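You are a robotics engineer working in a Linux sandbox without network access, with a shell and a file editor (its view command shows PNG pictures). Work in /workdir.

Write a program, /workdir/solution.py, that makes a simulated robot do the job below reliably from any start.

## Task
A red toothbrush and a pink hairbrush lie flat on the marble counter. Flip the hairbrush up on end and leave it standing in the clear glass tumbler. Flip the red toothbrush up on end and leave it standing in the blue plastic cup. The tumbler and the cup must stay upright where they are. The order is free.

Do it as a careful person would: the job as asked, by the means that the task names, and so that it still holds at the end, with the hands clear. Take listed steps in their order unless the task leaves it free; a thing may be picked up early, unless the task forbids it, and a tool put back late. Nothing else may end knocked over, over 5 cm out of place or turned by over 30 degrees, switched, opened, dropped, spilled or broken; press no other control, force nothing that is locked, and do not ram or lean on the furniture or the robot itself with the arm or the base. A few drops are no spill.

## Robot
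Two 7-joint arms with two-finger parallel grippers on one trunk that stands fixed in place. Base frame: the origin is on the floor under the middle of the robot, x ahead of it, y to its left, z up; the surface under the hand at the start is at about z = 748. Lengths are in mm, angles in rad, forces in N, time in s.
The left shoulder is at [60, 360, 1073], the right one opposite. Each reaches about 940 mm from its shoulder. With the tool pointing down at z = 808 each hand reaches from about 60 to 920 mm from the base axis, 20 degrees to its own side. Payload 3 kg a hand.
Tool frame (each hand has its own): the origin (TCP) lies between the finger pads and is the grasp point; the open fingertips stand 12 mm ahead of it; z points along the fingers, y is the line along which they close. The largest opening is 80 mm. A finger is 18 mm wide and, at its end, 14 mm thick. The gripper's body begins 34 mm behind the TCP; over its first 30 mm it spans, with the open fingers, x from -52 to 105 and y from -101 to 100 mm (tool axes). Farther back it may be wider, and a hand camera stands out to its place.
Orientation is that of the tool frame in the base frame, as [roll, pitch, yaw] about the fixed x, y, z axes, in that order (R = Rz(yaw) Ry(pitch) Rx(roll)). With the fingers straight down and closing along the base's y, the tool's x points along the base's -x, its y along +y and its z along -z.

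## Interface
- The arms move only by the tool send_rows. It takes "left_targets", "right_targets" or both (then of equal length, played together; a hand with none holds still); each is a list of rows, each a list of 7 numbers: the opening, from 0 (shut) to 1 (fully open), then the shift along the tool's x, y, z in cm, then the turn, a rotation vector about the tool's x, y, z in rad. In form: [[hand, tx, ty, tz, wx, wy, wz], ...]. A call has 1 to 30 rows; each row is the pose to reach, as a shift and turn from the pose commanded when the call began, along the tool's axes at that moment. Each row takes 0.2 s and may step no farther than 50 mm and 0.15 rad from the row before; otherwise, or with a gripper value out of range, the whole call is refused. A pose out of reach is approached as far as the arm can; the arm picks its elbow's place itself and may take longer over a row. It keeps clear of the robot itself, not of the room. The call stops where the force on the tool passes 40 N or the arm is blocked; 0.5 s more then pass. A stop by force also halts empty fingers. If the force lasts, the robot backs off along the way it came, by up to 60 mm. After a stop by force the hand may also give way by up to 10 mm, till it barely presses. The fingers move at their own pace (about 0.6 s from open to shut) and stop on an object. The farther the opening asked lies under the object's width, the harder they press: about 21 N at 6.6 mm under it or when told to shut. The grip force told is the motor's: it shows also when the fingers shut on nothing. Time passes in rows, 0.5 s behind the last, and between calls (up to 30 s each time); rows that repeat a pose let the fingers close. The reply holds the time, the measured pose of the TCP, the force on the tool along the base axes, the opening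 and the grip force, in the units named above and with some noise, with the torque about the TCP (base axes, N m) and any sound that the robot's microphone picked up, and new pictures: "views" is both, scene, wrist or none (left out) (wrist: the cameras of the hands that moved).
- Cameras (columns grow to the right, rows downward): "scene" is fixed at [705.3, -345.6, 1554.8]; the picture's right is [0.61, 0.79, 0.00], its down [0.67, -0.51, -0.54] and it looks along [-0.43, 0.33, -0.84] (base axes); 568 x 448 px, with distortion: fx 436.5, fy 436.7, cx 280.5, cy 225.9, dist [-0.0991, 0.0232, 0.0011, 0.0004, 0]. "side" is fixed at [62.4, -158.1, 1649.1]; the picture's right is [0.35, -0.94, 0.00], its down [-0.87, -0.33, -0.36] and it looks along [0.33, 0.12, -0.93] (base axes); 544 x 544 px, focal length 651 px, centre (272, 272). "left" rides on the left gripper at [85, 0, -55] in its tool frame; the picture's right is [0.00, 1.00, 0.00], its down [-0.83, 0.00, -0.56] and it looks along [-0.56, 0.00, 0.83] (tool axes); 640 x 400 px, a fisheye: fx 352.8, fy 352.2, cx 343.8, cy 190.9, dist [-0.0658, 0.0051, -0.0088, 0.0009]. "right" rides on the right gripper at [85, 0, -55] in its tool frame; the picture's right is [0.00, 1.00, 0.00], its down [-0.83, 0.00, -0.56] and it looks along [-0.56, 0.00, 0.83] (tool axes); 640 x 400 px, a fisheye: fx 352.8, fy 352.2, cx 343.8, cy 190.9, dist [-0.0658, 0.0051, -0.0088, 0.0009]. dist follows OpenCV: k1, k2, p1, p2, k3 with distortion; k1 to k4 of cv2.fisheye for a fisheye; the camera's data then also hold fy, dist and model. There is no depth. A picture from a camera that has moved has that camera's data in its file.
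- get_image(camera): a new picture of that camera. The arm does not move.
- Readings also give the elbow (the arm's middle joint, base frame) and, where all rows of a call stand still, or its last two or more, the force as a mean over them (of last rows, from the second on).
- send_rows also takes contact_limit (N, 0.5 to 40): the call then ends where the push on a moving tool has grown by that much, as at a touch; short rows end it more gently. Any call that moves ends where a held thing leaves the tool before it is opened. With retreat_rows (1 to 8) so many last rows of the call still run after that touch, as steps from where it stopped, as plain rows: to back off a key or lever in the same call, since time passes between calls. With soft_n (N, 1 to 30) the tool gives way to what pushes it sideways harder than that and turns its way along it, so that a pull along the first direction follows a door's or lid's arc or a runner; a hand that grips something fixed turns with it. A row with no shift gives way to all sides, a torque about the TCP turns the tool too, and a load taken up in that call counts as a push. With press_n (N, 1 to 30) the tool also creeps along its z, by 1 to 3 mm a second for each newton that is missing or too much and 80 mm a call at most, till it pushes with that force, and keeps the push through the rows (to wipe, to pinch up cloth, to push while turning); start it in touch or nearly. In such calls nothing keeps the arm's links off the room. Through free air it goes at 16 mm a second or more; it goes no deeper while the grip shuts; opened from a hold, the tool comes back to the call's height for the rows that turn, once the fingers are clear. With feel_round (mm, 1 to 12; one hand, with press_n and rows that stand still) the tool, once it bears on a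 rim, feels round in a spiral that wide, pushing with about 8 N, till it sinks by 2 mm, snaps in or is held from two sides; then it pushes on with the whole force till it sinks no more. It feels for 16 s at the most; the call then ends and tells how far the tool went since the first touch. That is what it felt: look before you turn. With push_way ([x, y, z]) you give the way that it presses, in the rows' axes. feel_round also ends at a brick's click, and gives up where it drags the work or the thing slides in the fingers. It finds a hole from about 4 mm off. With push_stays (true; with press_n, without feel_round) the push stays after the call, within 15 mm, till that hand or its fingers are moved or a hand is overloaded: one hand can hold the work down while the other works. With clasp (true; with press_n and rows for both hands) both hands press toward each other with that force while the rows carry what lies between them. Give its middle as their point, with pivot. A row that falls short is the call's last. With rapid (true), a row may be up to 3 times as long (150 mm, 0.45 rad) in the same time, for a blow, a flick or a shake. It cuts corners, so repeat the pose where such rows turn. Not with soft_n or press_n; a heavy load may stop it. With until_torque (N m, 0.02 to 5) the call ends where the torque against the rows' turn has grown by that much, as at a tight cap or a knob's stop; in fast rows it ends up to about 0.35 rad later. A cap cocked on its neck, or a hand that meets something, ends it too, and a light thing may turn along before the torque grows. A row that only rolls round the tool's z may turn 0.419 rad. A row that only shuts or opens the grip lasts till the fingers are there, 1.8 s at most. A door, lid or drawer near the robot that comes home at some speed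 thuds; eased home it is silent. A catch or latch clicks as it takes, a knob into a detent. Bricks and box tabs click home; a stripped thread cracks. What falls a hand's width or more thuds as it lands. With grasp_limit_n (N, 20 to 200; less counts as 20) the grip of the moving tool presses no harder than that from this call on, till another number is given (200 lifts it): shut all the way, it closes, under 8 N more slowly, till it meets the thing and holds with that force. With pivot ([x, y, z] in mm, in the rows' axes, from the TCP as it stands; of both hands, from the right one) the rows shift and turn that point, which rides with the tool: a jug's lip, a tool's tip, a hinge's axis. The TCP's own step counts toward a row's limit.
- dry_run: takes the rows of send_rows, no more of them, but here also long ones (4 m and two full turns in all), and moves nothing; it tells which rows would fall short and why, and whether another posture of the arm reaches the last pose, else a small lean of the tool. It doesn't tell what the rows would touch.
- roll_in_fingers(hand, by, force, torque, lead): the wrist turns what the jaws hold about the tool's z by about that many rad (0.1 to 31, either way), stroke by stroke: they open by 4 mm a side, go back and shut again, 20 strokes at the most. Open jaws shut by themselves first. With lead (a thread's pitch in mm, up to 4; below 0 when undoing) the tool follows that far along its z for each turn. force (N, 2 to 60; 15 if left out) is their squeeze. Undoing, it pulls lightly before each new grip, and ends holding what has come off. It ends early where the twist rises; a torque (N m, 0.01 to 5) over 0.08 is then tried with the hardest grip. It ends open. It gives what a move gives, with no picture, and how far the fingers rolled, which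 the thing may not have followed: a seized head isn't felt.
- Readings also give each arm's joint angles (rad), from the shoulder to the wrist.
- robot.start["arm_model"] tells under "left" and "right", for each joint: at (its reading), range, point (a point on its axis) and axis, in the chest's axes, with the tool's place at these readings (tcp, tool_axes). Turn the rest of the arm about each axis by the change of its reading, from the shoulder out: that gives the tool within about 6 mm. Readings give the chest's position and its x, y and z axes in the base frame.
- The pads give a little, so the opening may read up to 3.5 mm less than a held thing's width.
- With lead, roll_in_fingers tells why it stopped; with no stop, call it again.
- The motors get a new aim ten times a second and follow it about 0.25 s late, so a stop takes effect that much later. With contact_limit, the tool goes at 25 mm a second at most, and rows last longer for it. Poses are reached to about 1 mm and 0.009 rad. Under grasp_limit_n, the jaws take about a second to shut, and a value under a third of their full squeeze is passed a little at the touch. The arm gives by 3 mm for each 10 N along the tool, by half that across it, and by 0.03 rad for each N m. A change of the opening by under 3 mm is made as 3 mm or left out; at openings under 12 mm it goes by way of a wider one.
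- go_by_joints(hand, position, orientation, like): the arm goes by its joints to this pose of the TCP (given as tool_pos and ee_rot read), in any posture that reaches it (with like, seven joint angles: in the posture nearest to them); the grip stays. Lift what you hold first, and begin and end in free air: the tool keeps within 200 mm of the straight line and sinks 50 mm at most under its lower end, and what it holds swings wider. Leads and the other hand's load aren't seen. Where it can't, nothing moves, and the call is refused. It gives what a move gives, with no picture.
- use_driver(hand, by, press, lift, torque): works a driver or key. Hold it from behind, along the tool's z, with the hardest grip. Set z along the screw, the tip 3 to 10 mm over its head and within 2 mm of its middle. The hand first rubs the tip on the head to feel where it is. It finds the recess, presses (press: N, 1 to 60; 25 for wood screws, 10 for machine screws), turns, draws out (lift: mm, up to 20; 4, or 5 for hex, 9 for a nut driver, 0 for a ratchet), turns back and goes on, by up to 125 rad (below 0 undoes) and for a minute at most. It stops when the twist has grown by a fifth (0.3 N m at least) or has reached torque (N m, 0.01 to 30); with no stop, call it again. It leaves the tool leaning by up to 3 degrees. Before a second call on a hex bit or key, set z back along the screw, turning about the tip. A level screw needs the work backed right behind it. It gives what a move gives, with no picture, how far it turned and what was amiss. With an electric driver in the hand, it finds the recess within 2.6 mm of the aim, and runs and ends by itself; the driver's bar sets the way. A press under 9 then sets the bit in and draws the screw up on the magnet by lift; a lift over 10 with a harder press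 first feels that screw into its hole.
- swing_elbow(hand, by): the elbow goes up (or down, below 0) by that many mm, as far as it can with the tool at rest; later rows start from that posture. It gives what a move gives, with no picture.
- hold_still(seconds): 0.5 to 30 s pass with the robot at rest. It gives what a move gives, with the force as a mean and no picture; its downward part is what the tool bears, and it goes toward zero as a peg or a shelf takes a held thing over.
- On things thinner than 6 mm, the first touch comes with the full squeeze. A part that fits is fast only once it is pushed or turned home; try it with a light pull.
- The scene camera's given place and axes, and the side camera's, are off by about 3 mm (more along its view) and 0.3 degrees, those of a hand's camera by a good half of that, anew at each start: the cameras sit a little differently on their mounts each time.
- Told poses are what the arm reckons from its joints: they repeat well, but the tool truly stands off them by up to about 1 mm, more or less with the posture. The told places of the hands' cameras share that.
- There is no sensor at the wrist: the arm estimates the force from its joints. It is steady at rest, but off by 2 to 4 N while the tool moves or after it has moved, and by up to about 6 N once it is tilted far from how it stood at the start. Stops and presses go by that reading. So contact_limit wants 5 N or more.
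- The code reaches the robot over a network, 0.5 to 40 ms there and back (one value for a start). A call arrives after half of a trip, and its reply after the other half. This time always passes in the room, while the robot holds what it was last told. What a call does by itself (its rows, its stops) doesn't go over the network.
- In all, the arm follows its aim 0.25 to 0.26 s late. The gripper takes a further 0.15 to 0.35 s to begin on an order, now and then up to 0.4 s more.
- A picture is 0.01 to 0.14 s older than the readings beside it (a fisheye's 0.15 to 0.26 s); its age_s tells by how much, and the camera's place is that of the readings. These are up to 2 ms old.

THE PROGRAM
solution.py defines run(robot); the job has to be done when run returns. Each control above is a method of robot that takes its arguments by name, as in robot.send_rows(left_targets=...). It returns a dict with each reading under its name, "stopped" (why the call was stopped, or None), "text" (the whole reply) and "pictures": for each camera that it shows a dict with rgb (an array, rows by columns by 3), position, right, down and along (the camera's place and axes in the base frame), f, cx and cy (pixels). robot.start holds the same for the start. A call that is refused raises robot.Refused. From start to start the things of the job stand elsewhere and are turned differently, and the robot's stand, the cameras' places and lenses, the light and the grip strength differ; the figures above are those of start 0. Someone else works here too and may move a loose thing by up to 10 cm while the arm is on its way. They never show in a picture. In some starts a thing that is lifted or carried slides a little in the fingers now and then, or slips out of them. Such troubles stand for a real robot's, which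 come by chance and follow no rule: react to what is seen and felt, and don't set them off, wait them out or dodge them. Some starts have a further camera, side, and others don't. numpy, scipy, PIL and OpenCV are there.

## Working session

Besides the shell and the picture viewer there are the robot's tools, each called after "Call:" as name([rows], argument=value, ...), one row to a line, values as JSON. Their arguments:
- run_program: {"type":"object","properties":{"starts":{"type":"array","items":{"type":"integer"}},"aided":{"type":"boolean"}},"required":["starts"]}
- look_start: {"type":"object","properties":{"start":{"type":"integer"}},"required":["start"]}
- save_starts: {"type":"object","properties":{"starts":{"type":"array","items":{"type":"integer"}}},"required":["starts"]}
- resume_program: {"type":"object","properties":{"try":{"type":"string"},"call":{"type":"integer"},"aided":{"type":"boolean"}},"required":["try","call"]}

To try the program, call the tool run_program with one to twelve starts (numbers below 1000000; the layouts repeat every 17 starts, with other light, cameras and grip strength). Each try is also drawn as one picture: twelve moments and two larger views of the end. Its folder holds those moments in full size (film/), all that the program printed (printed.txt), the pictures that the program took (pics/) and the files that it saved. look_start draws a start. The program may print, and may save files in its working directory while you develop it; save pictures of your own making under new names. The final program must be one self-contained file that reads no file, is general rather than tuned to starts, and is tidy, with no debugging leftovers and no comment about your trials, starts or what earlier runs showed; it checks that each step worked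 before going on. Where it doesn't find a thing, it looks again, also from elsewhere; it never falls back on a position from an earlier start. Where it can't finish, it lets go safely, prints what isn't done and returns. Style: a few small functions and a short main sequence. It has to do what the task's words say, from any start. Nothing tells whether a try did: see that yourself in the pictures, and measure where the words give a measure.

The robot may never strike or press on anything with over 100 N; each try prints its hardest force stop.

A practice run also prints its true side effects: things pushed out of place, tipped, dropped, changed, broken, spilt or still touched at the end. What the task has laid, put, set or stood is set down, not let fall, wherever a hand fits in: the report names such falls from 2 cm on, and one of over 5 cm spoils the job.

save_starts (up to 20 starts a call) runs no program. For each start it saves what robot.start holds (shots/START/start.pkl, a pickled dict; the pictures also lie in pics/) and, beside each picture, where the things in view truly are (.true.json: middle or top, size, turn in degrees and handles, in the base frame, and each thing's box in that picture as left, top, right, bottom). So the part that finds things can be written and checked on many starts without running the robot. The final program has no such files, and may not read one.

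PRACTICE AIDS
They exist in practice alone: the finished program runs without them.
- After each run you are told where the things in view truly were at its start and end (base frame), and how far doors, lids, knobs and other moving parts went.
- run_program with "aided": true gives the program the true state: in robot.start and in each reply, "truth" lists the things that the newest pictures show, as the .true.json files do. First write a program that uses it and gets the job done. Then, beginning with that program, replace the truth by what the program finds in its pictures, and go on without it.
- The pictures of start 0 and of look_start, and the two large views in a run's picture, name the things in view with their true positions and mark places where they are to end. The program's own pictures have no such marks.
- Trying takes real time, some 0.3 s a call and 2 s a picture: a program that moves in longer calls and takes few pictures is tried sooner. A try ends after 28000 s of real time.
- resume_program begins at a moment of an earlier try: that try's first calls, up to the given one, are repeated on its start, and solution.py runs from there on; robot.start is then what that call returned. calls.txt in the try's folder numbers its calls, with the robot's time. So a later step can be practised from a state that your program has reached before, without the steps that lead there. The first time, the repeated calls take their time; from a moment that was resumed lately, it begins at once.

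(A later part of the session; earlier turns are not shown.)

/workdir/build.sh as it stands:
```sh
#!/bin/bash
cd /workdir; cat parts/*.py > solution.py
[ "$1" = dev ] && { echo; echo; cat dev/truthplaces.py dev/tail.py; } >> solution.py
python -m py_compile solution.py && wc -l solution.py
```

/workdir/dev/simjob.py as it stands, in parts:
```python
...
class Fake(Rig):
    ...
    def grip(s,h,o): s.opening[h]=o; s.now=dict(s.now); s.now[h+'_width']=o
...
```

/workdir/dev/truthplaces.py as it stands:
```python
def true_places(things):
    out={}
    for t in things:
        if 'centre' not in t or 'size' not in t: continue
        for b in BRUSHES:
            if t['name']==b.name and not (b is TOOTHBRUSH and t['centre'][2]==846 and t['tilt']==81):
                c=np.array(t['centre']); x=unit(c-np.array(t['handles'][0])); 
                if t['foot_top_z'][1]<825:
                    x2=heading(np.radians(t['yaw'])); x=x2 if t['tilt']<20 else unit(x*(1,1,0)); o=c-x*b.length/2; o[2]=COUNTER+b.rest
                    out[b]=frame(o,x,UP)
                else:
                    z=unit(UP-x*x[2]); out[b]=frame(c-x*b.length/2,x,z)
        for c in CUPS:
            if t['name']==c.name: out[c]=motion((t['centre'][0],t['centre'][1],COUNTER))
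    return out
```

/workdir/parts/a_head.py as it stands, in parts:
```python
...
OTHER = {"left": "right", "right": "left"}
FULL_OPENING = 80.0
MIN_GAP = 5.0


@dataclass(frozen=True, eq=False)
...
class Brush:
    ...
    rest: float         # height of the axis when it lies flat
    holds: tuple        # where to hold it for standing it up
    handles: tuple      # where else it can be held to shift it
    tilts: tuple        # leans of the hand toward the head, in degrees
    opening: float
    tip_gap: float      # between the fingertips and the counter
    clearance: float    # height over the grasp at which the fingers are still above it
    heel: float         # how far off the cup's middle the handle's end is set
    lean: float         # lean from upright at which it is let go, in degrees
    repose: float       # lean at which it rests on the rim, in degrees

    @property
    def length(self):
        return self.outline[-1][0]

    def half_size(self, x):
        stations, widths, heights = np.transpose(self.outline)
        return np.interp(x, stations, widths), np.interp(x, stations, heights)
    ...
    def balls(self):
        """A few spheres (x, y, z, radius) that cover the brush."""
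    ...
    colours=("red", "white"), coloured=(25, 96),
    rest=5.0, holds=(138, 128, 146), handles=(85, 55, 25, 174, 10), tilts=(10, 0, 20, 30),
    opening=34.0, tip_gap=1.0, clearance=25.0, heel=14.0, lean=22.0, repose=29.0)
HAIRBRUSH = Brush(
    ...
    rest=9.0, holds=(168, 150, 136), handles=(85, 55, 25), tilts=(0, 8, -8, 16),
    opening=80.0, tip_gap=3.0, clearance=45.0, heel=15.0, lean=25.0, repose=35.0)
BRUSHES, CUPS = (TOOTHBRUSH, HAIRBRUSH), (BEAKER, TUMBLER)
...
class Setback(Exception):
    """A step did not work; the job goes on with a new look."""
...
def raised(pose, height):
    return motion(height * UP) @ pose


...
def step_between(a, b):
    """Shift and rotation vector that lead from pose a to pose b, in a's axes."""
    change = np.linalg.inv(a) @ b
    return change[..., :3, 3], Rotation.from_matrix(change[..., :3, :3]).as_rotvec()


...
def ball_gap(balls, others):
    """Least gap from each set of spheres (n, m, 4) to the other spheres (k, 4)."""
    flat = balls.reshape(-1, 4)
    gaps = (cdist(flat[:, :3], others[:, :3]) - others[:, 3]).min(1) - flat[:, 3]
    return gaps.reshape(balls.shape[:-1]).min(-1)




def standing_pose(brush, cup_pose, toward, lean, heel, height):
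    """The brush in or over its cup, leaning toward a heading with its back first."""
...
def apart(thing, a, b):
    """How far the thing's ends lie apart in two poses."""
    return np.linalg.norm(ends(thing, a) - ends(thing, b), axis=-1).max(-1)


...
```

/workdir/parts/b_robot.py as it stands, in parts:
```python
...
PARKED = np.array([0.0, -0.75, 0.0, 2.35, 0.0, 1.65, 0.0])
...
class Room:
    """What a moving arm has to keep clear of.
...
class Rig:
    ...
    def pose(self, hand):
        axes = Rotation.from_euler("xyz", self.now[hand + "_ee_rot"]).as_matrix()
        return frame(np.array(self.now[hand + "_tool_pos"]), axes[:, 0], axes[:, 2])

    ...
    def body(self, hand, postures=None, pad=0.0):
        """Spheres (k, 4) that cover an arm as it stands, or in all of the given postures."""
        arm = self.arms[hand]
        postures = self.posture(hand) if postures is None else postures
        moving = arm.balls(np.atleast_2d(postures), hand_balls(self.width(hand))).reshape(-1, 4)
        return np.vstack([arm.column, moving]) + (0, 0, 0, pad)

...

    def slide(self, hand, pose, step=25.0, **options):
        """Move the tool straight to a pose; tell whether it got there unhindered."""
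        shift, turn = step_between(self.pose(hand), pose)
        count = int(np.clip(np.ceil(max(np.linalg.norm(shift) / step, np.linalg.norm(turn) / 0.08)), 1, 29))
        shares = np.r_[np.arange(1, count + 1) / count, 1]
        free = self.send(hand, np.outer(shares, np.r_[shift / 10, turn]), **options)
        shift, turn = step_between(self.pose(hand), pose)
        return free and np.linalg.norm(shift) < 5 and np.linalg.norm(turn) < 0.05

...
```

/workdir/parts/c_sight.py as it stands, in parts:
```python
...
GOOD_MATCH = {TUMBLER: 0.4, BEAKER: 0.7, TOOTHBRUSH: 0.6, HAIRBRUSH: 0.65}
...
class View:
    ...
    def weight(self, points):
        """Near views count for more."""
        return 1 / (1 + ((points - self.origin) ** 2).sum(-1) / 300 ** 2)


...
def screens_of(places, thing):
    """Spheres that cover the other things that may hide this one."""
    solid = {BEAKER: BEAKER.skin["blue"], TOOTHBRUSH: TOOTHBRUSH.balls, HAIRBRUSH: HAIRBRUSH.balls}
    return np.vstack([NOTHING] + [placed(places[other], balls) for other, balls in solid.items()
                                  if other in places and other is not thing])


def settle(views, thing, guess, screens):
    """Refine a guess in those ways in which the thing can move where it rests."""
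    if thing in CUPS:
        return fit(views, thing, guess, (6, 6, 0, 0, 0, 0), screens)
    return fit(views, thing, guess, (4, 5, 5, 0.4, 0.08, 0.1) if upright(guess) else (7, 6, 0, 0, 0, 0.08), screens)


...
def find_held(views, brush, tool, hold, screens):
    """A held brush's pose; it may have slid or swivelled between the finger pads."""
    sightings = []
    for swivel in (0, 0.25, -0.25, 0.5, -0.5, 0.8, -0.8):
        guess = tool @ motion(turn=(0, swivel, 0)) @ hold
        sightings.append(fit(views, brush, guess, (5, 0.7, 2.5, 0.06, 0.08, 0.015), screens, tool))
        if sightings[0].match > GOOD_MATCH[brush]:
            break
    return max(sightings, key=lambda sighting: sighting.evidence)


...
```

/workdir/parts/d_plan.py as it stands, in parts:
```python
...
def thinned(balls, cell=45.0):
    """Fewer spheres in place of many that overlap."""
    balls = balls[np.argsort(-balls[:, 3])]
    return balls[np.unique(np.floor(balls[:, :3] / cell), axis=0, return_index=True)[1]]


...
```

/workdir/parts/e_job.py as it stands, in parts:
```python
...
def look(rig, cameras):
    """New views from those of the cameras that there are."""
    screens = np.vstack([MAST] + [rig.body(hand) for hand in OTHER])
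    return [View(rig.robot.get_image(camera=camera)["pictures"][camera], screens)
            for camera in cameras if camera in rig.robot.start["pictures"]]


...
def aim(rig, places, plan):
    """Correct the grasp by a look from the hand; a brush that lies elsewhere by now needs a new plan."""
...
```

```bash
cd /workdir && cat parts/d_plan.py parts/e_job.py
```

```text
# ---------------------------------------------------------------- planning

HOVER = 120.0


@dataclass
class Plan:
    """One pick and the put that follows it."""
    brush: Brush
    hand: str
    grasp: np.ndarray       # tool pose on the lying brush
    hold: np.ndarray        # the brush's pose in the tool frame
    above: np.ndarray       # posture over the grasp
    goal: np.ndarray        # the brush's pose where it is let go
    cost: float
    sweep: np.ndarray       # postures that the arm passes
    carry: list = None      # route to the pose over the cup; none if the brush is only shifted

    @property
    def toward(self):
        """The heading toward which the standing brush leans."""
        return np.arctan2(self.goal[1, 0], self.goal[0, 0])


def follow(arm, room, postures, poses, hand):
    """Lead the arm from each posture along its row of tool poses (n, k, 4, 4).

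    Returns the postures (n, k, 7) and a cost, which is infinite where the way is not open.
    """
    track, cost, gap = [], np.zeros(len(postures)), np.full(len(postures), np.inf)
    for k in range(poses.shape[1]):
        live = np.isfinite(cost)
        postures = postures.copy()
        if live.any():
            postures[live], reached = arm.solve(poses[live, k], postures[live], 6 if k else 24)
            cost[np.flatnonzero(live)[~reached]] = np.inf
        live = np.isfinite(cost)
        if live.any():
            gap[live] = np.minimum(gap[live], room.arm_gap(arm, postures[live], hand))
            cost[gap < MIN_GAP] = np.inf
        track.append(postures)
    track = np.stack(track, 1)
    slack = np.minimum(track - arm.low, arm.high - track).min((1, 2))
    cost[np.abs(np.diff(track, axis=1)).max((1, 2), initial=0) > 0.7] = np.inf
    return track, cost + np.maximum(0, 35 - gap) / 10 + 6 * np.maximum(0, 0.4 - slack)


def ways(arm, room, poses, hand, near, seeds=SEEDS):
    """For rows of tool poses, all open ways as (cost, row, postures), the best first."""
    rows = np.flatnonzero(room.gap(placed(poses, hand)).min(1) >= MIN_GAP)
    if not len(rows):
        return []
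    seeds = np.vstack([near, seeds])
    rows, seeds = np.repeat(rows, len(seeds)), np.tile(seeds, (len(rows), 1))
    track, cost = follow(arm, room, seeds, poses[rows], hand)
    cost += 0.25 * np.linalg.norm(track[:, 0] - near, axis=1)
    return [(cost[i], rows[i], track[i]) for i in np.argsort(cost) if np.isfinite(cost[i])]


def passed(route):
    """Closely spaced postures along a route."""
    return np.vstack([np.linspace(a, b, int(np.abs(b - a).max() / 0.07) + 2) for a, b in zip(route, route[1:])])


def find_route(arm, room, start, end, hand, tries=0):
    """Postures that lead from start to end by straight joint moves, or None.

    The plain detours come first, then so many by way of scattered postures.
    """
    both = np.array([start, end])
    at_ends = room.arm_gap(arm, both, hand).min() - 2
    detours = [[]]
    for height in (70, 170):
        first, last = arm.solve(raised(arm.tool_poses(both), height), both, 12)[0]
        detours += [[last], [first], [first, last]]
    random = np.random.default_rng(0)
    scattered = random.dirichlet((1, 1, 1), tries) @ (start, end, PARKED) + random.normal(0, 0.35, (tries, 7))
    for via in [PARKED, *np.clip(scattered, arm.low + 0.1, arm.high - 0.1)]:
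        detours += [[via], [first, via], [via, last], [first, via, last]]
    for needed in (25.0, 8.0) if tries else (25.0,):
        for detour in detours:
            if room.arm_gap(arm, passed([start, *detour, end]), hand).min() >= min(needed, at_ends):
                return [*detour, end]
    return None


def thinned(balls, cell=45.0):
    """Fewer spheres in place of many that overlap."""
    balls = balls[np.argsort(-balls[:, 3])]
    return balls[np.unique(np.floor(balls[:, :3] / cell), axis=0, return_index=True)[1]]


def plan_look(arm, room, targets, screens=NOTHING, side=UP):
    """A posture from which the hand's camera has a free view of the targets, best from that side, or None."""
    turn, rise, distance, roll = np.transpose(list(product(
        np.arange(0, 2 * np.pi, np.pi / 6), np.radians((28, 45, 65)), (330, 450, 600), (1, -1))))
    out = np.cos(rise)[:, None] * heading(turn) + np.outer(np.sin(rise), UP)
    cameras = frame(targets.mean(0) + distance[:, None] * out, roll[:, None] * heading(turn + np.pi / 2), -out)
    hidden = np.array([np.mean(first_hit(origin, targets, screens) < np.linalg.norm(targets - origin, axis=1))
                       for origin in cameras[:, :3, 3]])
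    flaws = 6 * hidden + 2.5 * (1 - np.abs(out @ side)) + distance / 200
    tools, hand = cameras @ np.linalg.inv(CAMERA), hand_balls(FULL_OPENING)
    found = [(cost + flaws[row], track[0]) for cost, row, track in ways(arm, room, tools[:, None], hand, PARKED, SEEDS[::5])
             if hidden[row] < 0.6]
    postures = [posture for _, posture in sorted(found, key=lambda way: way[0])[:10]]
    return next((posture for posture in postures if find_route(arm, room, PARKED, posture, hand)), None)


def grasp_pose(brush, lying, station, tilt, side):
    """The tool across a lying brush, leaning toward its head; side 1 has the camera on that side."""
    along, tilt = unit(lying[:3, 0] * (1, 1, 0)), np.radians(tilt)
    z = -np.sin(tilt) * along - np.cos(tilt) * UP
    tips = lying[:3, 3] + station * lying[:3, 0]
    tips[2] = COUNTER + brush.tip_gap + 9 * abs(np.sin(tilt))
    return frame(tips - 12 * z, side * (np.cos(tilt) * along - np.sin(tilt) * UP), z)


def grasp_ways(arm, room, brush, lying, stations):
    """Open ways down onto the brush as (cost, grasp pose, postures), the best one of each grasp."""
    choices = list(product(enumerate(stations), enumerate(brush.tilts), (1, -1)))
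    grasps = np.array([grasp_pose(brush, lying, station, tilt, side) for (_, station), (_, tilt), side in choices])
    descents = np.stack([raised(grasps, height) for height in (HOVER, HOVER / 2, HOVER / 4, 0)], 1)
    best = {}
    for cost, row, track in ways(arm, room, descents, hand_balls(brush.opening), PARKED):
        (i, _), (j, _), side = choices[row]
        repeats = sum(np.abs((tried - grasps[row])[:3] * (100, 100, 100, 1)).max() < 12 for tried in arm.tried)
        best.setdefault(row, (cost + 0.4 * (i + j) + 0.8 * (side < 0) + 3 * repeats, grasps[row], track))
    return sorted(best.values(), key=lambda way: way[0])


def entry_poses(brush, cup_pose, toward):
    """The brush's poses on its way from over the cup to where it is let go."""
    lean, depth = np.radians(brush.lean), brush.cup.height - brush.cup.floor
    return np.stack([standing_pose(brush, cup_pose, toward, lean * share, heel, height) for share, heel, height in (
        (0.3, 0.0, depth + 35), (0.4, 0.3 * brush.heel, depth / 2), (0.7, 0.8 * brush.heel, 8.0),
        (1.0, brush.heel, 1.0))], -3)


def exit_poses(tool):
    back = tool @ motion((0, 0, -55))
    return np.stack([back, raised(back @ motion((0, 0, -25)), 90)], -3)


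def plan_entry(arm, places, brush, hold, start, others):
    """The best way to stand a held brush in its cup: (cost, goal, carry route, postures), or None."""
    room, around = Room(places, [brush], others), Room(places, [brush, brush.cup])
    hand = hand_balls(brush.opening)
    loaded = np.vstack([hand, placed(hold, brush.balls)])
    entries = entry_poses(brush, places[brush.cup], np.arange(0, 2 * np.pi, np.pi / 10))
    spare = around.gap(placed(entries, brush.balls)).min(1)
    entries, spare = entries[spare > 15], spare[spare > 15]
    tools = entries @ np.linalg.inv(hold)
    found = ways(arm, room, np.concatenate([tools, exit_poses(tools[:, -1])], 1), hand, start) if len(tools) else []
    found = sorted(((cost + max(0, 90 - spare[row]) / 25, row, track) for cost, row, track in found),
                   key=lambda way: way[0])
    best = None
    for cost, row, track in found[:8]:
        route = None if best and best[0] < cost + 0.5 else find_route(arm, room, start, track[0], loaded)
        if route:
            postures = passed([start, *route])
            middles = ends(brush, arm.tool_poses(postures) @ hold).mean(1)
            cost += 0.5 * len(route) + 0.02 * len(postures) + 0.25 * ramp(inland(places, middles), 50, -20).sum()
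            if best is None or cost < best[0]:
                best = cost, entries[row, -1], route, np.vstack([postures, track])
    return best


def plan_standing(rig, places, brush, tries=4):
    """The best plan, with either arm, to take a lying brush straight to its cup, or None."""
    plans = []
    for hand, arm in rig.arms.items():
        others, count = rig.body(OTHER[hand], PARKED, pad=20), 0
        for cost, grasp, track in grasp_ways(arm, Room(places, [brush], others), brush, places[brush], brush.holds):
            if count >= tries or any(plan.cost < cost + 1 for plan in plans):
                break
            hold = np.linalg.inv(grasp) @ places[brush]
            entry = plan_entry(arm, places, brush, hold, track[0], others)
            count += 1 if entry else 0.4
            if entry:
                more, goal, route, sweep = entry
                plans.append(Plan(brush, hand, grasp, hold, track[0], goal, cost + more, np.vstack([track, sweep]), route))
    return min(plans, key=lambda plan: plan.cost, default=None)


def shifted_poses(places, brush):
    """Nearby poses on the bare counter where a lying brush has more room, the most promising first."""
    lying, room = places[brush], Room(places, [brush])
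    middle = motion(ends(brush, lying).mean(0))
    reach = (-130, -80, -40, 0, 40, 80, 130)
    steps = np.array(list(product(reach, reach, (0, -0.45, 0.45, -0.9, 0.9))))
    poses = middle @ motion(steps * (1, 1, 0), np.outer(steps[:, 2], UP)) @ np.linalg.inv(middle) @ lying
    spots = carried(poses, brush.balls[:, :3])
    off_cloth = (spots - places.get(CLOTH, lying)[:3, 3])[..., :2] * (-1, 1) - (15, CLOTH_SIZE + 15)
    bare = ((inland(places, spots) > 20) & (off_cloth.max(-1) > 0)).all(1)
    clear = np.min([room.gap(placed(raised(blend(lying, poses, share), 10), brush.balls))
                    for share in (0.25, 0.5, 0.75, 1.0)], 0) > np.minimum(10, room.gap(placed(raised(lying, 10), brush.balls)) - 1)
    grasps = np.array([grasp_pose(brush, pose, brush.holds[0], brush.tilts[0], 1) for pose in poses])
    spare = room.gap(placed(grasps, hand_balls(0)[:HAND_BODY]))
    travel = apart(brush, poses, lying)
    order = np.argsort(travel - 4 * np.minimum(spare, 25))
    return poses[order][(bare & clear & (spare > 10) & (travel > 1))[order]]


def shift_poses(grasp, target):
    """The tool's poses from a grasp, low over the counter, to setting the brush down and rising."""
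    return np.stack([raised(blend(grasp, target, share), height) for share, height in (
        (0, 12), (0.33, 12), (0.67, 12), (1, 12), (1, 0), (1, HOVER / 3), (1, HOVER))], -3)


def plan_shift(rig, places, brush):
    """A plan to lay a brush a little aside, where it can be taken to its cup, or None."""
    lying, hand_shape, options = places[brush], hand_balls(brush.opening), []
    for hand, arm in rig.arms.items():
        room = Room(places, [brush], rig.body(OTHER[hand], PARKED, pad=20))
        options += [(*way, hand, room) for way in grasp_ways(arm, room, brush, lying, brush.handles + brush.holds)[:6]]
    options.sort(key=lambda option: option[0])
    for goal in shifted_poses(places, brush)[:25]:
        for cost, grasp, track, hand, room in options:
            hold = np.linalg.inv(grasp) @ lying
            poses = shift_poses(grasp, goal @ np.linalg.inv(hold))
            onward, more = follow(rig.arms[hand], room, track[-1:], poses[None], hand_shape)
            if np.isfinite(more[0]):
                if plan_standing(rig, {**places, brush: goal}, brush, tries=1):
                    return Plan(brush, hand, grasp, hold, track[0], goal, cost + more[0], np.vstack([track, onward[0]]))
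                break
    return None




# ---------------------------------------------------------------- the job

ROUNDS = 16
CAMERAS = ("left", "right", "scene", "side")
LOOKOUTS = ((400, -200), (400, 200), (650, -350), (650, 100), (450, 550), (250, 0))


def look(rig, cameras):
    """New views from those of the cameras that there are."""
    screens = np.vstack([MAST] + [rig.body(hand) for hand in OTHER])
    return [View(rig.robot.get_image(camera=camera)["pictures"][camera], screens)
            for camera in cameras if camera in rig.robot.start["pictures"]]


def travel(rig, places, hand, posture, without=(), load=NOTHING):
    """Bring an arm to a posture, clear of the things and of the other arm."""
    room = Room(places, without, rig.body(OTHER[hand], pad=15))
    shape = np.vstack([hand_balls(rig.width(hand)), load])
    route = find_route(rig.arms[hand], room, rig.posture(hand), posture, shape, tries=40)
    if route is None:
        raise Setback(f"no free way was found for the {hand} arm")
    rig.swing(hand, route)


def park(rig, places):
    """Raise both arms to their own sides, where their cameras overlook the counter."""
    blocked = []
    for hand in OTHER:
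        try:
            travel(rig, places, hand, PARKED)
        except Setback:
            blocked.append(hand)
    for hand in blocked:
        travel(rig, places, hand, PARKED)
    for hand in OTHER:
        if rig.opening[hand] < FULL_OPENING:
            rig.grip(hand, FULL_OPENING)


def survey(rig, places):
    """Find all things anew, from further lookouts if need be; returns those that were not found."""
    park(rig, places)
    views = look(rig, CAMERAS)
    if CLOTH not in places:
        locate_cloth(views, places)
    missing = [thing for thing in CUPS + BRUSHES if not locate(views, places, thing)]
    for x, y in LOOKOUTS:
        hand = "left" if y > 0 else "right"
        room = Room(places, extra=rig.body(OTHER[hand], pad=30))
        posture = plan_look(rig.arms[hand], room, np.array([[x, y, COUNTER + 50]])) if missing else None
        if posture is not None:
            travel(rig, places, hand, posture)
            views += look(rig, (hand,))
            park(rig, places)
            missing = [thing for thing in missing if not locate(views, places, thing)]
    return missing


def post_watcher(rig, places, plan):
    """Set the idle arm's camera where it will see the brush go into its cup."""
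    hand, brush = OTHER[plan.hand], plan.brush
    hover = entry_poses(brush, places[brush.cup], plan.toward)[0]
    targets = np.vstack([carried(hover, np.outer(np.linspace(0, 180, 6), (1, 0, 0))),
                         carried(places[brush.cup], ring(brush.cup.rim, brush.cup.height, 35)[:, :3])])
    room = Room(places, extra=thinned(rig.body(plan.hand, plan.sweep, pad=30)))
    screens = np.vstack([rig.body(plan.hand, plan.carry[-1]), screens_of(places, brush.cup)])
    posture = plan_look(rig.arms[hand], room, targets, screens, heading(plan.toward + np.pi / 2))
    if posture is not None:
        travel(rig, places, hand, posture)


def aim(rig, places, plan):
    """Correct the grasp by a look from the hand; a brush that lies elsewhere by now needs a new plan."""
    brush = plan.brush
    sighting = settle(look(rig, (plan.hand,)), brush, places[brush], screens_of(places, brush))
    if sighting.match < 0.2 or apart(brush, sighting.pose, places[brush]) > 20:
        raise Setback(f"the {brush.name} no longer lies where it did")
    if sighting.match > GOOD_MATCH[brush]:
        places[brush] = sighting.pose
    plan.grasp = places[brush] @ np.linalg.inv(plan.hold)


def pick(rig, places, plan):
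    """Come down on the brush, looking at it twice on the way, and grip it."""
    hand, brush = plan.hand, plan.brush
    aim(rig, places, plan)
    rig.slide(hand, raised(plan.grasp, brush.clearance))
    aim(rig, places, plan)
    rig.slide(hand, raised(plan.grasp, brush.clearance))
    if not rig.slide(hand, plan.grasp, step=8, contact_limit=10):
        if np.linalg.norm(step_between(rig.pose(hand), plan.grasp)[0]) > 6:
            raise Setback(f"the way down to the {brush.name} was blocked")
        rig.slide(hand, raised(rig.pose(hand), 1.5))
    plan.hold = np.linalg.inv(rig.pose(hand)) @ places[brush]
    rig.grip(hand, 0)
    width = 2 * brush.half_size(np.linalg.inv(plan.hold)[0, 3])[0]
    if not rig.holds(hand) or abs(rig.width(hand) - width) > 4 + 0.1 * width:
        rig.grip(hand, brush.opening)
        raise Setback(f"the fingers missed the {brush.name}")


def carry(rig, plan, pose, **options):
    """Move the held brush straight to a tool pose; tell how far short it stopped."""
    rig.slide(plan.hand, pose, **options)
    if not rig.holds(plan.hand):
        raise Setback(f"the {plan.brush.name} slipped out of the fingers")
    return np.linalg.norm(step_between(rig.pose(plan.hand), pose)[0])


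def watch(rig, places, plan):
    """Look how the brush sits in the fingers and whether its cup still stands where it did."""
    brush, tool, views = plan.brush, rig.pose(plan.hand), look(rig, CAMERAS)
    places[brush] = tool @ plan.hold
    if not locate(views, places, brush.cup):
        raise Setback(f"the {brush.cup.name} could not be made out")
    held = find_held(views, brush, tool, plan.hold, screens_of(places, brush))
    if not held.sure:
        raise Setback(f"the {brush.name} could not be made out in the fingers")
    places[brush], plan.hold = held.pose, np.linalg.inv(tool) @ held.pose


def insert(rig, places, plan):
    """Lower the held brush into its cup, looking twice on the way; tell whether it reached the bottom."""
    hand, brush = plan.hand, plan.brush
    for stage in (0, 2):
        watch(rig, places, plan)
        poses = entry_poses(brush, places[brush.cup], plan.toward)
        tools = poses @ np.linalg.inv(plan.hold)
        room = Room(places, [brush], rig.body(OTHER[hand]))
        _, cost = follow(rig.arms[hand], room, rig.posture(hand)[None], tools[None, stage:], hand_balls(brush.opening))
        if np.isinf(cost[0]) or apart(brush, places[brush], poses[stage // 2]) > 30:
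            return False
        if any(carry(rig, plan, tool, contact_limit=8) > 10 for tool in tools[stage:stage + 2]):
            return False
    places[brush] = rig.pose(hand) @ plan.hold
    return True


def lift_clear(rig, plan):
    """Raise the held brush till its lower end is higher than the cups."""
    tool = rig.pose(plan.hand)
    lowest = ends(plan.brush, tool @ plan.hold)[:, 2].min()
    carry(rig, plan, raised(tool, max(COUNTER + BEAKER.height + 25 - lowest, 0)))


def stand(rig, places, plan):
    """Turn the held brush up on end and set it into its cup."""
    hand, brush = plan.hand, plan.brush
    carry(rig, plan, raised(plan.grasp, HOVER))
    for _ in range(4):
        rig.swing(hand, plan.carry)
        if insert(rig, places, plan):
            return
        lift_clear(rig, plan)
        entry = plan_entry(rig.arms[hand], places, brush, plan.hold, rig.posture(hand), rig.body(OTHER[hand], pad=10))
        if entry is None:
            break
        _, plan.goal, plan.carry, _ = entry
    raise Setback(f"the {brush.name} did not go into the {brush.cup.name}")


def shift(rig, places, plan):
    """Lay the held brush down a little aside."""
    poses = shift_poses(plan.grasp, plan.goal @ np.linalg.inv(plan.hold))
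    for pose in poses[[0, 3]]:
        carry(rig, plan, pose)
    carry(rig, plan, poses[4], contact_limit=10, step=6)
    places[plan.brush] = plan.goal


def lay_back(rig, places, plan):
    """Lay the held brush down where it was taken from, or failing that under the hand."""
    try:
        lift_clear(rig, plan)
        travel(rig, places, plan.hand, plan.above, [plan.brush], placed(plan.hold, plan.brush.balls))
        target = plan.grasp
    except Setback:
        target = raised(rig.pose(plan.hand), plan.grasp[2, 3] - rig.pose(plan.hand)[2, 3])
    if rig.holds(plan.hand):
        rig.slide(plan.hand, target, contact_limit=10)


def let_go(rig, places, plan):
    """Open the fingers and draw the hand away."""
    hand, brush = plan.hand, plan.brush
    rig.grip(hand, brush.opening)
    tool, room = rig.pose(hand), Room(places, [brush], rig.body(OTHER[hand]))
    for poses in (exit_poses(tool), raised(tool, 100)[None], raised(tool, 50)[None]):
        _, cost = follow(rig.arms[hand], room, rig.posture(hand)[None], poses[None], hand_balls(brush.opening))
        if np.isfinite(cost[0]):
            for pose in poses:
                rig.slide(hand, pose)
            return


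def carry_out(rig, places, plan):
    """Pick a brush and put it; whatever happens, end with the hand empty."""
    rig.arms[plan.hand].tried.append(plan.grasp)
    rig.grip(plan.hand, plan.brush.opening)
    travel(rig, places, plan.hand, plan.above)
    if plan.carry:
        post_watcher(rig, places, plan)
    try:
        pick(rig, places, plan)
        (stand if plan.carry else shift)(rig, places, plan)
    except Setback as setback:
        print(f"Setback: {setback}.")
        if rig.holds(plan.hand):
            lay_back(rig, places, plan)
    let_go(rig, places, plan)
    locate(look(rig, OTHER), places, plan.brush)


def next_plan(rig, places, missing):
    """A plan for a brush that still lies on the counter, or None."""
    lying = [brush for brush in BRUSHES
             if brush not in missing and brush.cup not in missing and not upright(places[brush])]
    for planner, brush in product((plan_standing, plan_shift), lying):
        plan = planner(rig, places, brush)
        if plan:
            return plan
    return None


def run(robot):
    rig, places, undone = Rig(robot), {}, BRUSHES
    for remaining in range(ROUNDS, -1, -1):
        try:
            missing = survey(rig, places)
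            undone = [b for b in BRUSHES if b in missing or b.cup in missing or not stands(places, b)]
            plan = next_plan(rig, places, missing) if remaining else None
            if plan is None:
                break
            carry_out(rig, places, plan)
        except Setback as setback:
            print(f"Setback: {setback}.")
    for brush in BRUSHES:
        print(f"Not done: the {brush.name} was not seen standing in the {brush.cup.name}." if brush in undone
              else f"Done: the {brush.name} stands in the {brush.cup.name}.")
```

```bash
cd /workdir && python - <<'EOF'
import re
def sub(path, old, new, count=1):
    s = open(path).read()
    assert s.count(old) >= 1, (path, old)
    s = s.replace(old, new) if count == 0 else s.replace(old, new, count)
    open(path, "w").write(s)

A, B, C, D, E = (f"parts/{n}.py" for n in ("a_head", "b_robot", "c_sight", "d_plan", "e_job"))
# release height
sub(A, """    lean: float         # lean from upright at which it is let go, in degrees
""", """    spare: float        # height over the cup's floor at which it is let go, lest it be levered out of the fingers
    lean: float         # lean from upright at which it is let go, in degrees
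""")
sub(A, "opening=34.0, tip_gap=1.0, clearance=25.0, heel=14.0, lean=22.0, repose=29.0)",
       "opening=34.0, tip_gap=0.6, clearance=25.0, heel=14.0, spare=7.0, lean=20.0, repose=29.0)")
sub(A, "opening=80.0, tip_gap=3.0, clearance=45.0, heel=15.0, lean=25.0, repose=35.0)",
       "opening=80.0, tip_gap=3.0, clearance=45.0, heel=15.0, spare=2.0, lean=25.0, repose=35.0)")
sub(A, """    return gaps.reshape(balls.shape[:-1]).min(-1)




def standing_pose""", """    return gaps.reshape(balls.shape[:-1]).min(-1)


def standing_pose""")
sub(A, "MIN_GAP = 5.0\n", "MIN_GAP = 5.0\nARM_GAP = 45.0\n")
sub(D, """        (0.3, 0.0, depth + 35), (0.4, 0.3 * brush.heel, depth / 2), (0.7, 0.8 * brush.heel, 8.0),
        (1.0, brush.heel, 1.0))], -3)""", """        (0.3, 0.0, depth + 35), (0.4, 0.3 * brush.heel, depth / 2), (0.7, 0.8 * brush.heel, brush.spare + 8),
        (1.0, brush.heel, brush.spare))], -3)""")
sub(D, "rig.body(OTHER[hand], PARKED, pad=20)", "rig.body(OTHER[hand], PARKED, pad=ARM_GAP)", 0)
sub(E, "room = Room(places, without, rig.body(OTHER[hand], pad=15))", "room = Room(places, without, rig.body(OTHER[hand], pad=ARM_GAP - 5))")
sub(E, "room = Room(places, extra=rig.body(OTHER[hand], pad=30))", "room = Room(places, extra=rig.body(OTHER[hand], pad=ARM_GAP))")
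sub(E, "thinned(rig.body(plan.hand, plan.sweep, pad=30))", "thinned(rig.body(plan.hand, plan.sweep, pad=ARM_GAP + 10))")
sub(E, "rig.body(OTHER[hand], pad=10))\n        if entry", "rig.body(OTHER[hand], pad=ARM_GAP - 10))\n        if entry")
sub(B, "def slide(self, hand, pose, step=25.0, **options):", "def slide(self, hand, pose, step=15.0, **options):")
sub(C, "(5, 0.7, 2.5, 0.06, 0.08, 0.015)", "(2, 0.7, 1.5, 0.06, 0.08, 0.015)")
EOF
cat dev/tail.py; cat dev/simjob.py; cat dev/heldtest.py
```

```text
# ---- dev logging
import pickle, builtins, time as _time, traceback
np.set_printoptions(precision=2,suppress=True,linewidth=200)
LOG=[]; _tr=open('trace.txt','w'); G={}
def tr(*a): builtins.print('%6.1f'%G['rig'].now['clock'] if 'rig' in G else '',*a,file=_tr,flush=True)
def print(*a): tr(*a); builtins.print(*a)
class Proxy:
    def __init__(s,r): s.r=r; s.start=r.start; s.Refused=r.Refused
    def get_image(s,camera):
        r=s.r.get_image(camera=camera); G.setdefault('truth',{}).update(true_places(r.get('truth',[])))
        LOG.append(dict(tag=G.get('tag'),cam=camera,pic=r['pictures'][camera],truth=r.get('truth'),now={k:v for k,v in G['rig'].now.items() if k not in('pictures','truth','text')},places={getattr(k,'name',k):v for k,v in G.get('places',{}).items()}))
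        return r
    def __getattr__(s,n):
        def call(**k):
            try: r=getattr(s.r,n)(**k)
            except s.Refused as e: tr('   refused',n,str(e)[:150]); raise
            if r['stopped']: tr('   stopped',n,r['stopped'])
            if 'like' in k and np.abs(np.array(r[k['hand']+'_joint angles'])-k['like']).max()>0.12: tr('   posture off',np.array(r[k['hand']+'_joint angles'])-k['like'])
            return r
        return call
_Rig=Rig
class Rig(_Rig):
    def __init__(s,r): super().__init__(r); G['rig']=s
def _wrap(name):
    f=globals()[name]
    def g(*a,**k):
        G['tag']=name; t=_time.process_time()
        if len(a)>1 and isinstance(a[1],dict): G['places']=a[1]
        r=f(*a,**k)
        if name=='next_plan' and r:
            H=np.linalg.inv(r.hold); tr('PLAN',r.brush.name,r.hand,'stand' if r.carry else 'shift','cost %.1f d %.0f tilt %.0f side %d toward %.0f cpu %.1f'%(r.cost,H[0,3],np.degrees(np.arcsin(-H[0,2])),np.sign(H[0,0]),np.degrees(r.toward),_time.process_time()-t))
        elif name=='post_watcher': h=OTHER[a[2].hand]; tr(' watcher at',((a[0].pose(h)@CAMERA)[:3,3]-a[1][a[2].brush.cup][:3,3]).round(),'cpu %.1f'%(_time.process_time()-t))
        elif name in('pick','insert','lay_back','shift'): tr(' '+name,r,'w',a[0].width(a[2].hand))
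        elif name=='survey': tr('SURVEY missing',[x.name for x in r],'cpu %.1f'%(_time.process_time()-t))
        return r
    globals()[name]=g
for _n in('survey','next_plan','post_watcher','pick','insert','shift','lay_back','let_go'): _wrap(_n)
def _err(t,p):
    q=G.get('truth',{}).get(t)
    if q is None: return ''
    return 'err %s'%((p[:2,3]-q[:2,3]) if t in CUPS else (ends(t,p)-ends(t,q)).ravel()).round()
_settle=settle
def settle(*a):
    r=_settle(*a); G['S'].append(r)
    if G['tag']=='pick': tr('   aim m%.2f s%.1f d%.0f'%(r.match,r.seen,apart(a[1],a[2],r.pose)),_err(a[1],r.pose))
    return r
_locate=locate
def locate(views,places,t):
    G['S']=[]; old=places.get(t); r=_locate(views,places,t); b=max(G['S'],key=lambda s:s.evidence)
    tr('  ',G['tag'],t.name[:5],'OK' if r else 'NO','n%d m%.2f s%.1f e%.2f'%(len(G['S']),b.match,b.seen,b.evidence),b.pose[:3,3].round(),b.pose[:3,0] if t in BRUSHES else '','d%.0f'%apart(t,old,b.pose) if old is not None else '',_err(t,b.pose))
    return r
_held=find_held
def find_held(views,t,tool,hold,screens):
    b=_held(views,t,tool,hold,screens); s,w=step_between(hold,np.linalg.inv(tool)@b.pose)
    tr('   held m%.2f s%.1f e%.2f'%(b.match,b.seen,b.evidence),'butt',s.round(1),'deg',np.degrees(w).round(1),_err(t,b.pose))
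    LOG[-1].update(hold=hold,held=b.pose)
    return b
_run=run
def run(robot):
    try: _run(Proxy(robot))
    except Exception: tr(traceback.format_exc()); raise
    finally: pickle.dump(LOG,open('log.pkl','wb'))
"""Whole job on the planner alone, with things scattered at random."""
exec(open('/workdir/dev/load.py').read())
CORNER={i:(x,y) for i,(x,y) in enumerate([(462,-579),(462,-579),(462,-529),(512,-529),(462,-529),(462,-579),(462,-529),(512,-529),(462,-529),(462,-529),(562,-629),(462,-529),(512,-529),(562,-529),(712,-579),(712,-679),(662,-529)])}
class Fake(Rig):
    def put(s,h,q):
        T=s.arms[h].tool_poses(q[None])[0]; s.now=dict(s.now); s.now[h+'_joint angles']=q; s.now[h+'_tool_pos']=T[:3,3]; s.now[h+'_ee_rot']=Rotation.from_matrix(T[:3,:3]).as_euler('xyz')
    def swing(s,h,route): s.put(h,route[-1])
    def grip(s,h,o): s.opening[h]=o; s.now=dict(s.now); s.now[h+'_width']=o
def scatter(pl,rng):
    for t in CUPS+BRUSHES:
        if rng.random()>(0.7 if t in BRUSHES else 0.3): continue
        for _ in range(100):
            m=motion(ends(t,pl[t]).mean(0)); d=heading(np.array(rng.uniform(0,7)))*rng.uniform(30,130 if t is TOOTHBRUSH else 100)
            p=m@motion(d,UP*rng.normal(0,0.5))@np.linalg.inv(m)@pl[t]
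            B=placed(raised(p,12),t.balls) if t in BRUSHES else placed(p,np.array([[0,0,45,42.]]))
            c=pl[CLOTH][:3,3]; e=ends(t,p)
            if Room(pl,[t]).gap(B)>2 and inland(pl,e.mean(0))>(45 if t in CUPS else 25) and e[:,1].min()>c[1]+30 and e[:,0].max()<c[0]+230: pl[t]=p; break
def scenario(seed):
    i=seed%17; _,pl=shot(i); rig=Fake(R); pl[CLOTH]=motion((CORNER[i][0]+6,CORNER[i][1]+3,COUNTER)); rng=np.random.default_rng(seed)
    if seed>=17: scatter(pl,rng)
    return rig,pl,rng
def job(seed):
    rig,pl,rng=scenario(seed); out=[]; t0=time.time()
    try:
        park(rig,{})
        for k in range(6):
            park(rig,pl)
            if all(stands(pl,b) for b in BRUSHES): break
            p=next_plan(rig,pl,[])
            if p is None: out.append('NONE '+','.join(b.name for b in BRUSHES if not stands(pl,b))); break
            b=p.brush; w=''; rig.grip(p.hand,b.opening); travel(rig,pl,p.hand,p.above)
            if p.carry:
                post_watcher(rig,pl,p); o=OTHER[p.hand]
                w='NOWATCH' if np.allclose(rig.posture(o),PARKED) else 'w%.0f'%np.linalg.norm((rig.pose(o)@CAMERA)[:3,3]-pl[b.cup][:3,3]-150*UP)
                mid=ends(b,rig.arms[p.hand].tool_poses(passed([p.above,*p.carry]))@p.hold).mean(1); w+=' in%.0f n%d'%(inland(pl,mid).min(),len(mid))
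            out.append('%s %s %s %.1f %s'%(b.name[0],p.hand[0],'stand' if p.carry else 'SHIFT',p.cost,w))
            rig.put(p.hand,p.sweep[-1])
            pl[b]=standing_pose(b,pl[b.cup],p.toward+rng.normal(0,0.15),np.radians(b.repose),b.heel+5,0) if p.carry else p.goal
    except Setback as e: out.append('SETBACK %s'%e)
    print(seed,'t%.0f'%(time.time()-t0),' | '.join(out),flush=True)
if __name__=='__main__':
    for s in sys.argv[1:]: job(int(s))
__name__='x'
exec(open('/workdir/dev/replay.py').read())
b=NAMES[sys.argv[1]]; IDEAL=np.array((57,0,-1,95,0,3.5) if b is TOOTHBRUSH else (46.5,0,0,117,0,11))
cases=[]
for run in sorted(glob.glob('runs/01[34]_*')):
    run=os.path.basename(run); first=None
    for tag,grp,views,rig,pl,places in groups(run):
        if tag=='pick': first=None
        if tag=='insert' and 'hold' in grp[-1][1]:
            e=grp[-1][1]; h=min(OTHER,key=rig.width); tool=rig.pose(h)
            if (rig.width(h)<30)!=(b is TOOTHBRUSH): continue
            T=[t for _,g in grp for t in g['truth'] if t['name']==b.name and t['tilt']>50 and t['centre'][2]!=846]
            if not T: continue
            pts=np.array([T[-1]['handles'][0],T[-1]['centre']]); new=first is None
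            if new: first=e['hold']@motion((carried(np.linalg.inv(tool@e['hold']),pts)[1,0]-IDEAL[3]+(2 if len(cases)%4<2 else -2),0,0))
            for v in views: v.colours={k:v.colours[k] for k in b.skin}
            cases.append((run,new,first,views,tool,screens_of(places,b),pts))
def trial(near,spread,verbose=False):
    View.weight=lambda s,p:(lambda d:np.minimum(d/near,1)**2/(1+(d/300)**2))(np.linalg.norm(p-s.origin,axis=-1))
    E=[];M=[]
    for run,new,first,views,tool,sc,pts in cases:
        if new: prev=first
        S=[]
        for sw in (0,0.25,-0.25):
            S.append(fit(views,b,tool@motion(turn=(0,sw,0))@prev,spread,sc,tool))
            if S[0].match>0.55: break
        s=max(S,key=lambda s:s.evidence); prev=np.linalg.inv(tool)@s.pose
        r=carried(np.linalg.inv(s.pose),pts).ravel()-IDEAL; butt=r[:3]+(r[:3]-r[3:])*(0 if b is TOOTHBRUSH else 0.66); butt[1:]*=1.7 if b is TOOTHBRUSH else 1
        E.append(butt); M.append((s.match,s.evidence))
        if verbose: print(run,new,'%.2f'%s.match,butt.round())
    E=np.array(E); print(near,spread,'rms',np.sqrt((E**2).mean(0)),'max',np.abs(E).max(0),'match min %.2f mean %.2f ev min %.2f'%(np.min(M,0)[0],np.mean(M,0)[0],np.min(M,0)[1]),flush=True)
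exec(sys.argv[2])
```

```bash
cd /workdir && python - <<'EOF'
def sub(path, old, new, count=1):
    s = open(path).read()
    assert s.count(old) >= 1, (path, old)
    s = s.replace(old, new) if count == 0 else s.replace(old, new, count)
    open(path, "w").write(s)

A, B, C, D, E = (f"parts/{n}.py" for n in ("a_head", "b_robot", "c_sight", "d_plan", "e_job"))
sub(A, "tip_gap=0.6", "tip_gap=0.3")
sub(A, "tilts=(10, 0, 20, 30)", "tilts=(6, 0, 15, 28)")
sub(C, '''        """Near views count for more."""
        return 1 / (1 + ((points - self.origin) ** 2).sum(-1) / 300 ** 2)''',
'''        """Views count most from 300 mm: nearer, the shapes are too crude; farther, the camera's place is."""
        square = ((points - self.origin) ** 2).sum(-1) / 300 ** 2
        return np.minimum(square, 1) / (1 + square)''')
sub(C, "if sightings[0].match > GOOD_MATCH[brush]:\n            break", "if sightings[0].match > 0.85 * GOOD_MATCH[brush]:\n            break")
sub(E, '''def aim(rig, places, plan):
    """Correct the grasp by a look from the hand; a brush that lies elsewhere by now needs a new plan."""
    brush = plan.brush
    sighting = settle(look(rig, (plan.hand,)), brush, places[brush], screens_of(places, brush))
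    if sighting.match < 0.2 or apart(brush, sighting.pose, places[brush]) > 20:
        raise Setback(f"the {brush.name} no longer lies where it did")
    if sighting.match > GOOD_MATCH[brush]:
        places[brush] = sighting.pose
    plan.grasp = places[brush] @ np.linalg.inv(plan.hold)
''', '''def aim(rig, places, plan, least):
    """Correct the grasp where a look from the hand shows it at least so far off; far off, give up the plan."""
    brush = plan.brush
    sighting = settle(look(rig, (plan.hand,)), brush, places[brush], screens_of(places, brush))
    error = apart(brush, sighting.pose, places[brush])
    if sighting.match < 0.2 or error > 20:
        raise Setback(f"the {brush.name} no longer lies where it did")
    if sighting.match > GOOD_MATCH[brush] and error > least:
        places[brush], plan.grasp = sighting.pose, sighting.pose @ np.linalg.inv(plan.hold)
''')
sub(E, '''    aim(rig, places, plan)
    rig.slide(hand, raised(plan.grasp, brush.clearance))
    aim(rig, places, plan)
    rig.slide(hand, raised(plan.grasp, brush.clearance))
    if not rig.slide(hand, plan.grasp, step=8, contact_limit=10):
        if np.linalg.norm(step_between(rig.pose(hand), plan.grasp)[0]) > 6:
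            raise Setback(f"the way down to the {brush.name} was blocked")
        rig.slide(hand, raised(rig.pose(hand), 1.5))
    plan.hold = np.linalg.inv(rig.pose(hand)) @ places[brush]
    rig.grip(hand, 0)
''', '''    for least in (0, 11):
        aim(rig, places, plan, least)
        rig.slide(hand, raised(plan.grasp, brush.clearance))
    if not rig.slide(hand, plan.grasp, step=8, contact_limit=10):
        if np.linalg.norm(step_between(rig.pose(hand), plan.grasp)[0]) > 4:
            raise Setback(f"the way down to the {brush.name} was blocked")
        rig.slide(hand, raised(rig.pose(hand), 1))
    rig.grip(hand, 0)
''')
s=open(D).read().rstrip("\n")+"\n"; open(D,"w").write(s)
for p in (B,C,D,E):
    s=open(p).read().strip("\n"); open(p,"w").write("\n\n"+s+"\n")
s=open(A).read().strip("\n"); open(A,"w").write(s+"\n")
EOF
./build.sh dev; grep -n -B3 -A8 "slipped" runs/01[34]_*/trace.txt | grep -E "PLAN|slipped|survey (hair|tooth)" | cut -c1-170 | head -70
```

```text
1214 solution.py
runs/013_start16/trace.txt:43: 123.1 Setback: the hairbrush slipped out of the fingers.
runs/013_start16/trace.txt-47- 135.8    survey tooth OK n1 m0.73 s1.0 e0.21 [604.  12. 748.] [ 0.41 -0.27  0.87] d4 err [ -6.   2.  -2.  11.  -8. -12.]
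runs/013_start16/trace.txt-48- 135.8    survey hairb OK n2 m0.82 s1.0 e0.41 [532. 164. 757.] [-0.01  1.    0.  ] d2 err [-1. -1.  0.  0. -1.  0.]
runs/013_start16/trace.txt-50- 135.8 PLAN hairbrush left stand cost 7.4 d 168 tilt -0 side 1 toward 36 cpu 1.6
runs/014_start12/trace.txt:24:  71.5 Setback: the toothbrush slipped out of the fingers.
runs/014_start12/trace.txt-28-  86.5    survey tooth OK n2 m0.69 s1.0 e0.32 [ 381. -185.  753.] [-0.36 -0.93  0.  ] d4 err [ 2. -3.  0.  1. -2.  0.]
runs/014_start12/trace.txt-29-  86.5    survey hairb OK n2 m0.82 s1.0 e0.37 [506. 324. 757.] [-0.68  0.73  0.  ] d1 err [2. 2. 0. 2. 2. 0.]
runs/014_start12/trace.txt-31-  86.5 PLAN toothbrush left stand cost 10.6 d 130 tilt 10 side -1 toward -126 cpu 3.6
runs/014_start12/trace.txt:37: 113.1 Setback: the toothbrush slipped out of the fingers.
runs/014_start12/trace.txt-42- 130.6    survey tooth OK n2 m0.69 s1.0 e0.31 [ 379. -197.  753.] [-0.38 -0.93  0.  ] d4 err [ 2. -3.  0.  1. -3.  0.]
runs/014_start12/trace.txt-43- 130.6    survey hairb OK n2 m0.82 s1.0 e0.37 [506. 324. 757.] [-0.68  0.73  0.  ] d0 err [2. 2. 0. 2. 2. 0.]
runs/014_start12/trace.txt-45- 130.6 PLAN toothbrush left stand cost 11.5 d 140 tilt 10 side 1 toward 18 cpu 2.5
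runs/014_start2/trace.txt:28:  77.4 Setback: the toothbrush slipped out of the fingers.
runs/014_start2/trace.txt-32-  91.2    survey tooth OK n2 m0.73 s1.0 e0.40 [394.   2. 753.] [-1.   -0.09  0.  ] d2 err [-2. -5.  0. -2. -1.  0.]
runs/014_start2/trace.txt-33-  91.2    survey hairb OK n8 m0.57 s1.0 e0.33 [454. 127. 760.] [ 0.51 -0.18  0.84] d2 err [  1.  -0.  -0.  23.  -9. -13.]
runs/014_start2/trace.txt-35-  91.2 PLAN toothbrush left stand cost 8.7 d 142 tilt 20 side 1 toward -108 cpu 2.8
runs/014_start2/trace.txt:41: 116.2 Setback: the toothbrush slipped out of the fingers.
runs/014_start2/trace.txt-45- 131.1    survey tooth OK n2 m0.73 s1.0 e0.40 [411.  24. 753.] [-0.99 -0.13  0.  ] d4 err [-0. -4.  0. -1. -2.  0.]
runs/014_start2/trace.txt-46- 131.1    survey hairb OK n8 m0.57 s1.0 e0.32 [455. 127. 760.] [ 0.51 -0.18  0.84] d2 err [  3.  -0.  -0.  23.  -9. -13.]
runs/014_start2/trace.txt-48- 131.1 PLAN toothbrush left stand cost 8.8 d 142 tilt 20 side 1 toward -108 cpu 2.7
runs/014_start2/trace.txt:54: 154.8 Setback: the toothbrush slipped out of the fingers.
runs/014_start2/trace.txt-58- 170.0    survey tooth OK n2 m0.70 s1.0 e0.33 [342.  14. 753.] [-1.   -0.08  0.  ] d4 err [-1. -5.  0. -1. -3.  0.]
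runs/014_start2/trace.txt-59- 170.0    survey hairb OK n8 m0.57 s1.0 e0.33 [455. 127. 759.] [ 0.5  -0.18  0.85] d1 err [  3.  -0.  -1.  22.  -8. -13.]
runs/014_start2/trace.txt-61- 170.0 PLAN toothbrush right stand cost 9.7 d 140 tilt 10 side 1 toward 144 cpu 2.8
runs/014_start4/trace.txt:16:  48.3 Setback: the toothbrush slipped out of the fingers.
runs/014_start4/trace.txt-20-  63.5    survey tooth OK n9 m0.55 s1.0 e0.21 [ 363. -144.  753.] [-0.91 -0.42  0.  ] d3 err [-2. -5.  0. -4. -1.  0.]
runs/014_start4/trace.txt-21-  63.5    survey hairb OK n2 m0.82 s1.0 e0.37 [322. 275. 757.] [0.11 0.99 0.  ] d0 err [-1.  1.  0. -1.  1.  0.]
runs/014_start4/trace.txt-24-  71.2 PLAN toothbrush left stand cost 10.9 d 140 tilt 10 side -1 toward -162 cpu 1.2
runs/014_start4/trace.txt:45: 143.7 Setback: the brush slipped out of the fingers.
runs/014_start4/trace.txt-49- 157.6    survey tooth OK n2 m0.69 s1.0 e0.22 [229. -73. 753.] [-0.25 -0.97  0.  ] d1 err [-2. -5.  0.  1. -5.  0.]
runs/014_start4/trace.txt-50- 157.6    survey hairb OK n2 m0.82 s1.0 e0.37 [323. 274. 757.] [0.11 0.99 0.  ] d8 err [ 1.  0.  0. -2.  1.  0.]
runs/014_start4/trace.txt-52- 157.6 PLAN hairbrush left stand cost 9.3 d 171 tilt 16 side 1 toward -18 cpu 2.3
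runs/014_start9/trace.txt:29:  78.7 Setback: the hairbrush slipped out of the fingers.
runs/014_start9/trace.txt-33-  90.4    survey tooth OK n1 m0.74 s1.0 e0.23 [ 238. -107.  746.] [0.44 0.18 0.88] d1 err [ -5.  -1.  -5.   9.   3. -12.]
runs/014_start9/trace.txt-34-  90.4    survey hairb OK n2 m0.89 s1.0 e0.41 [265. 563. 757.] [ 0.61 -0.79  0.  ] d3 err [ 0.  2.  0. -1.  1.  0.]
runs/014_start9/trace.txt-36-  90.4 PLAN hairbrush left stand cost 9.1 d 170 tilt 8 side 1 toward -108 cpu 1.5
```

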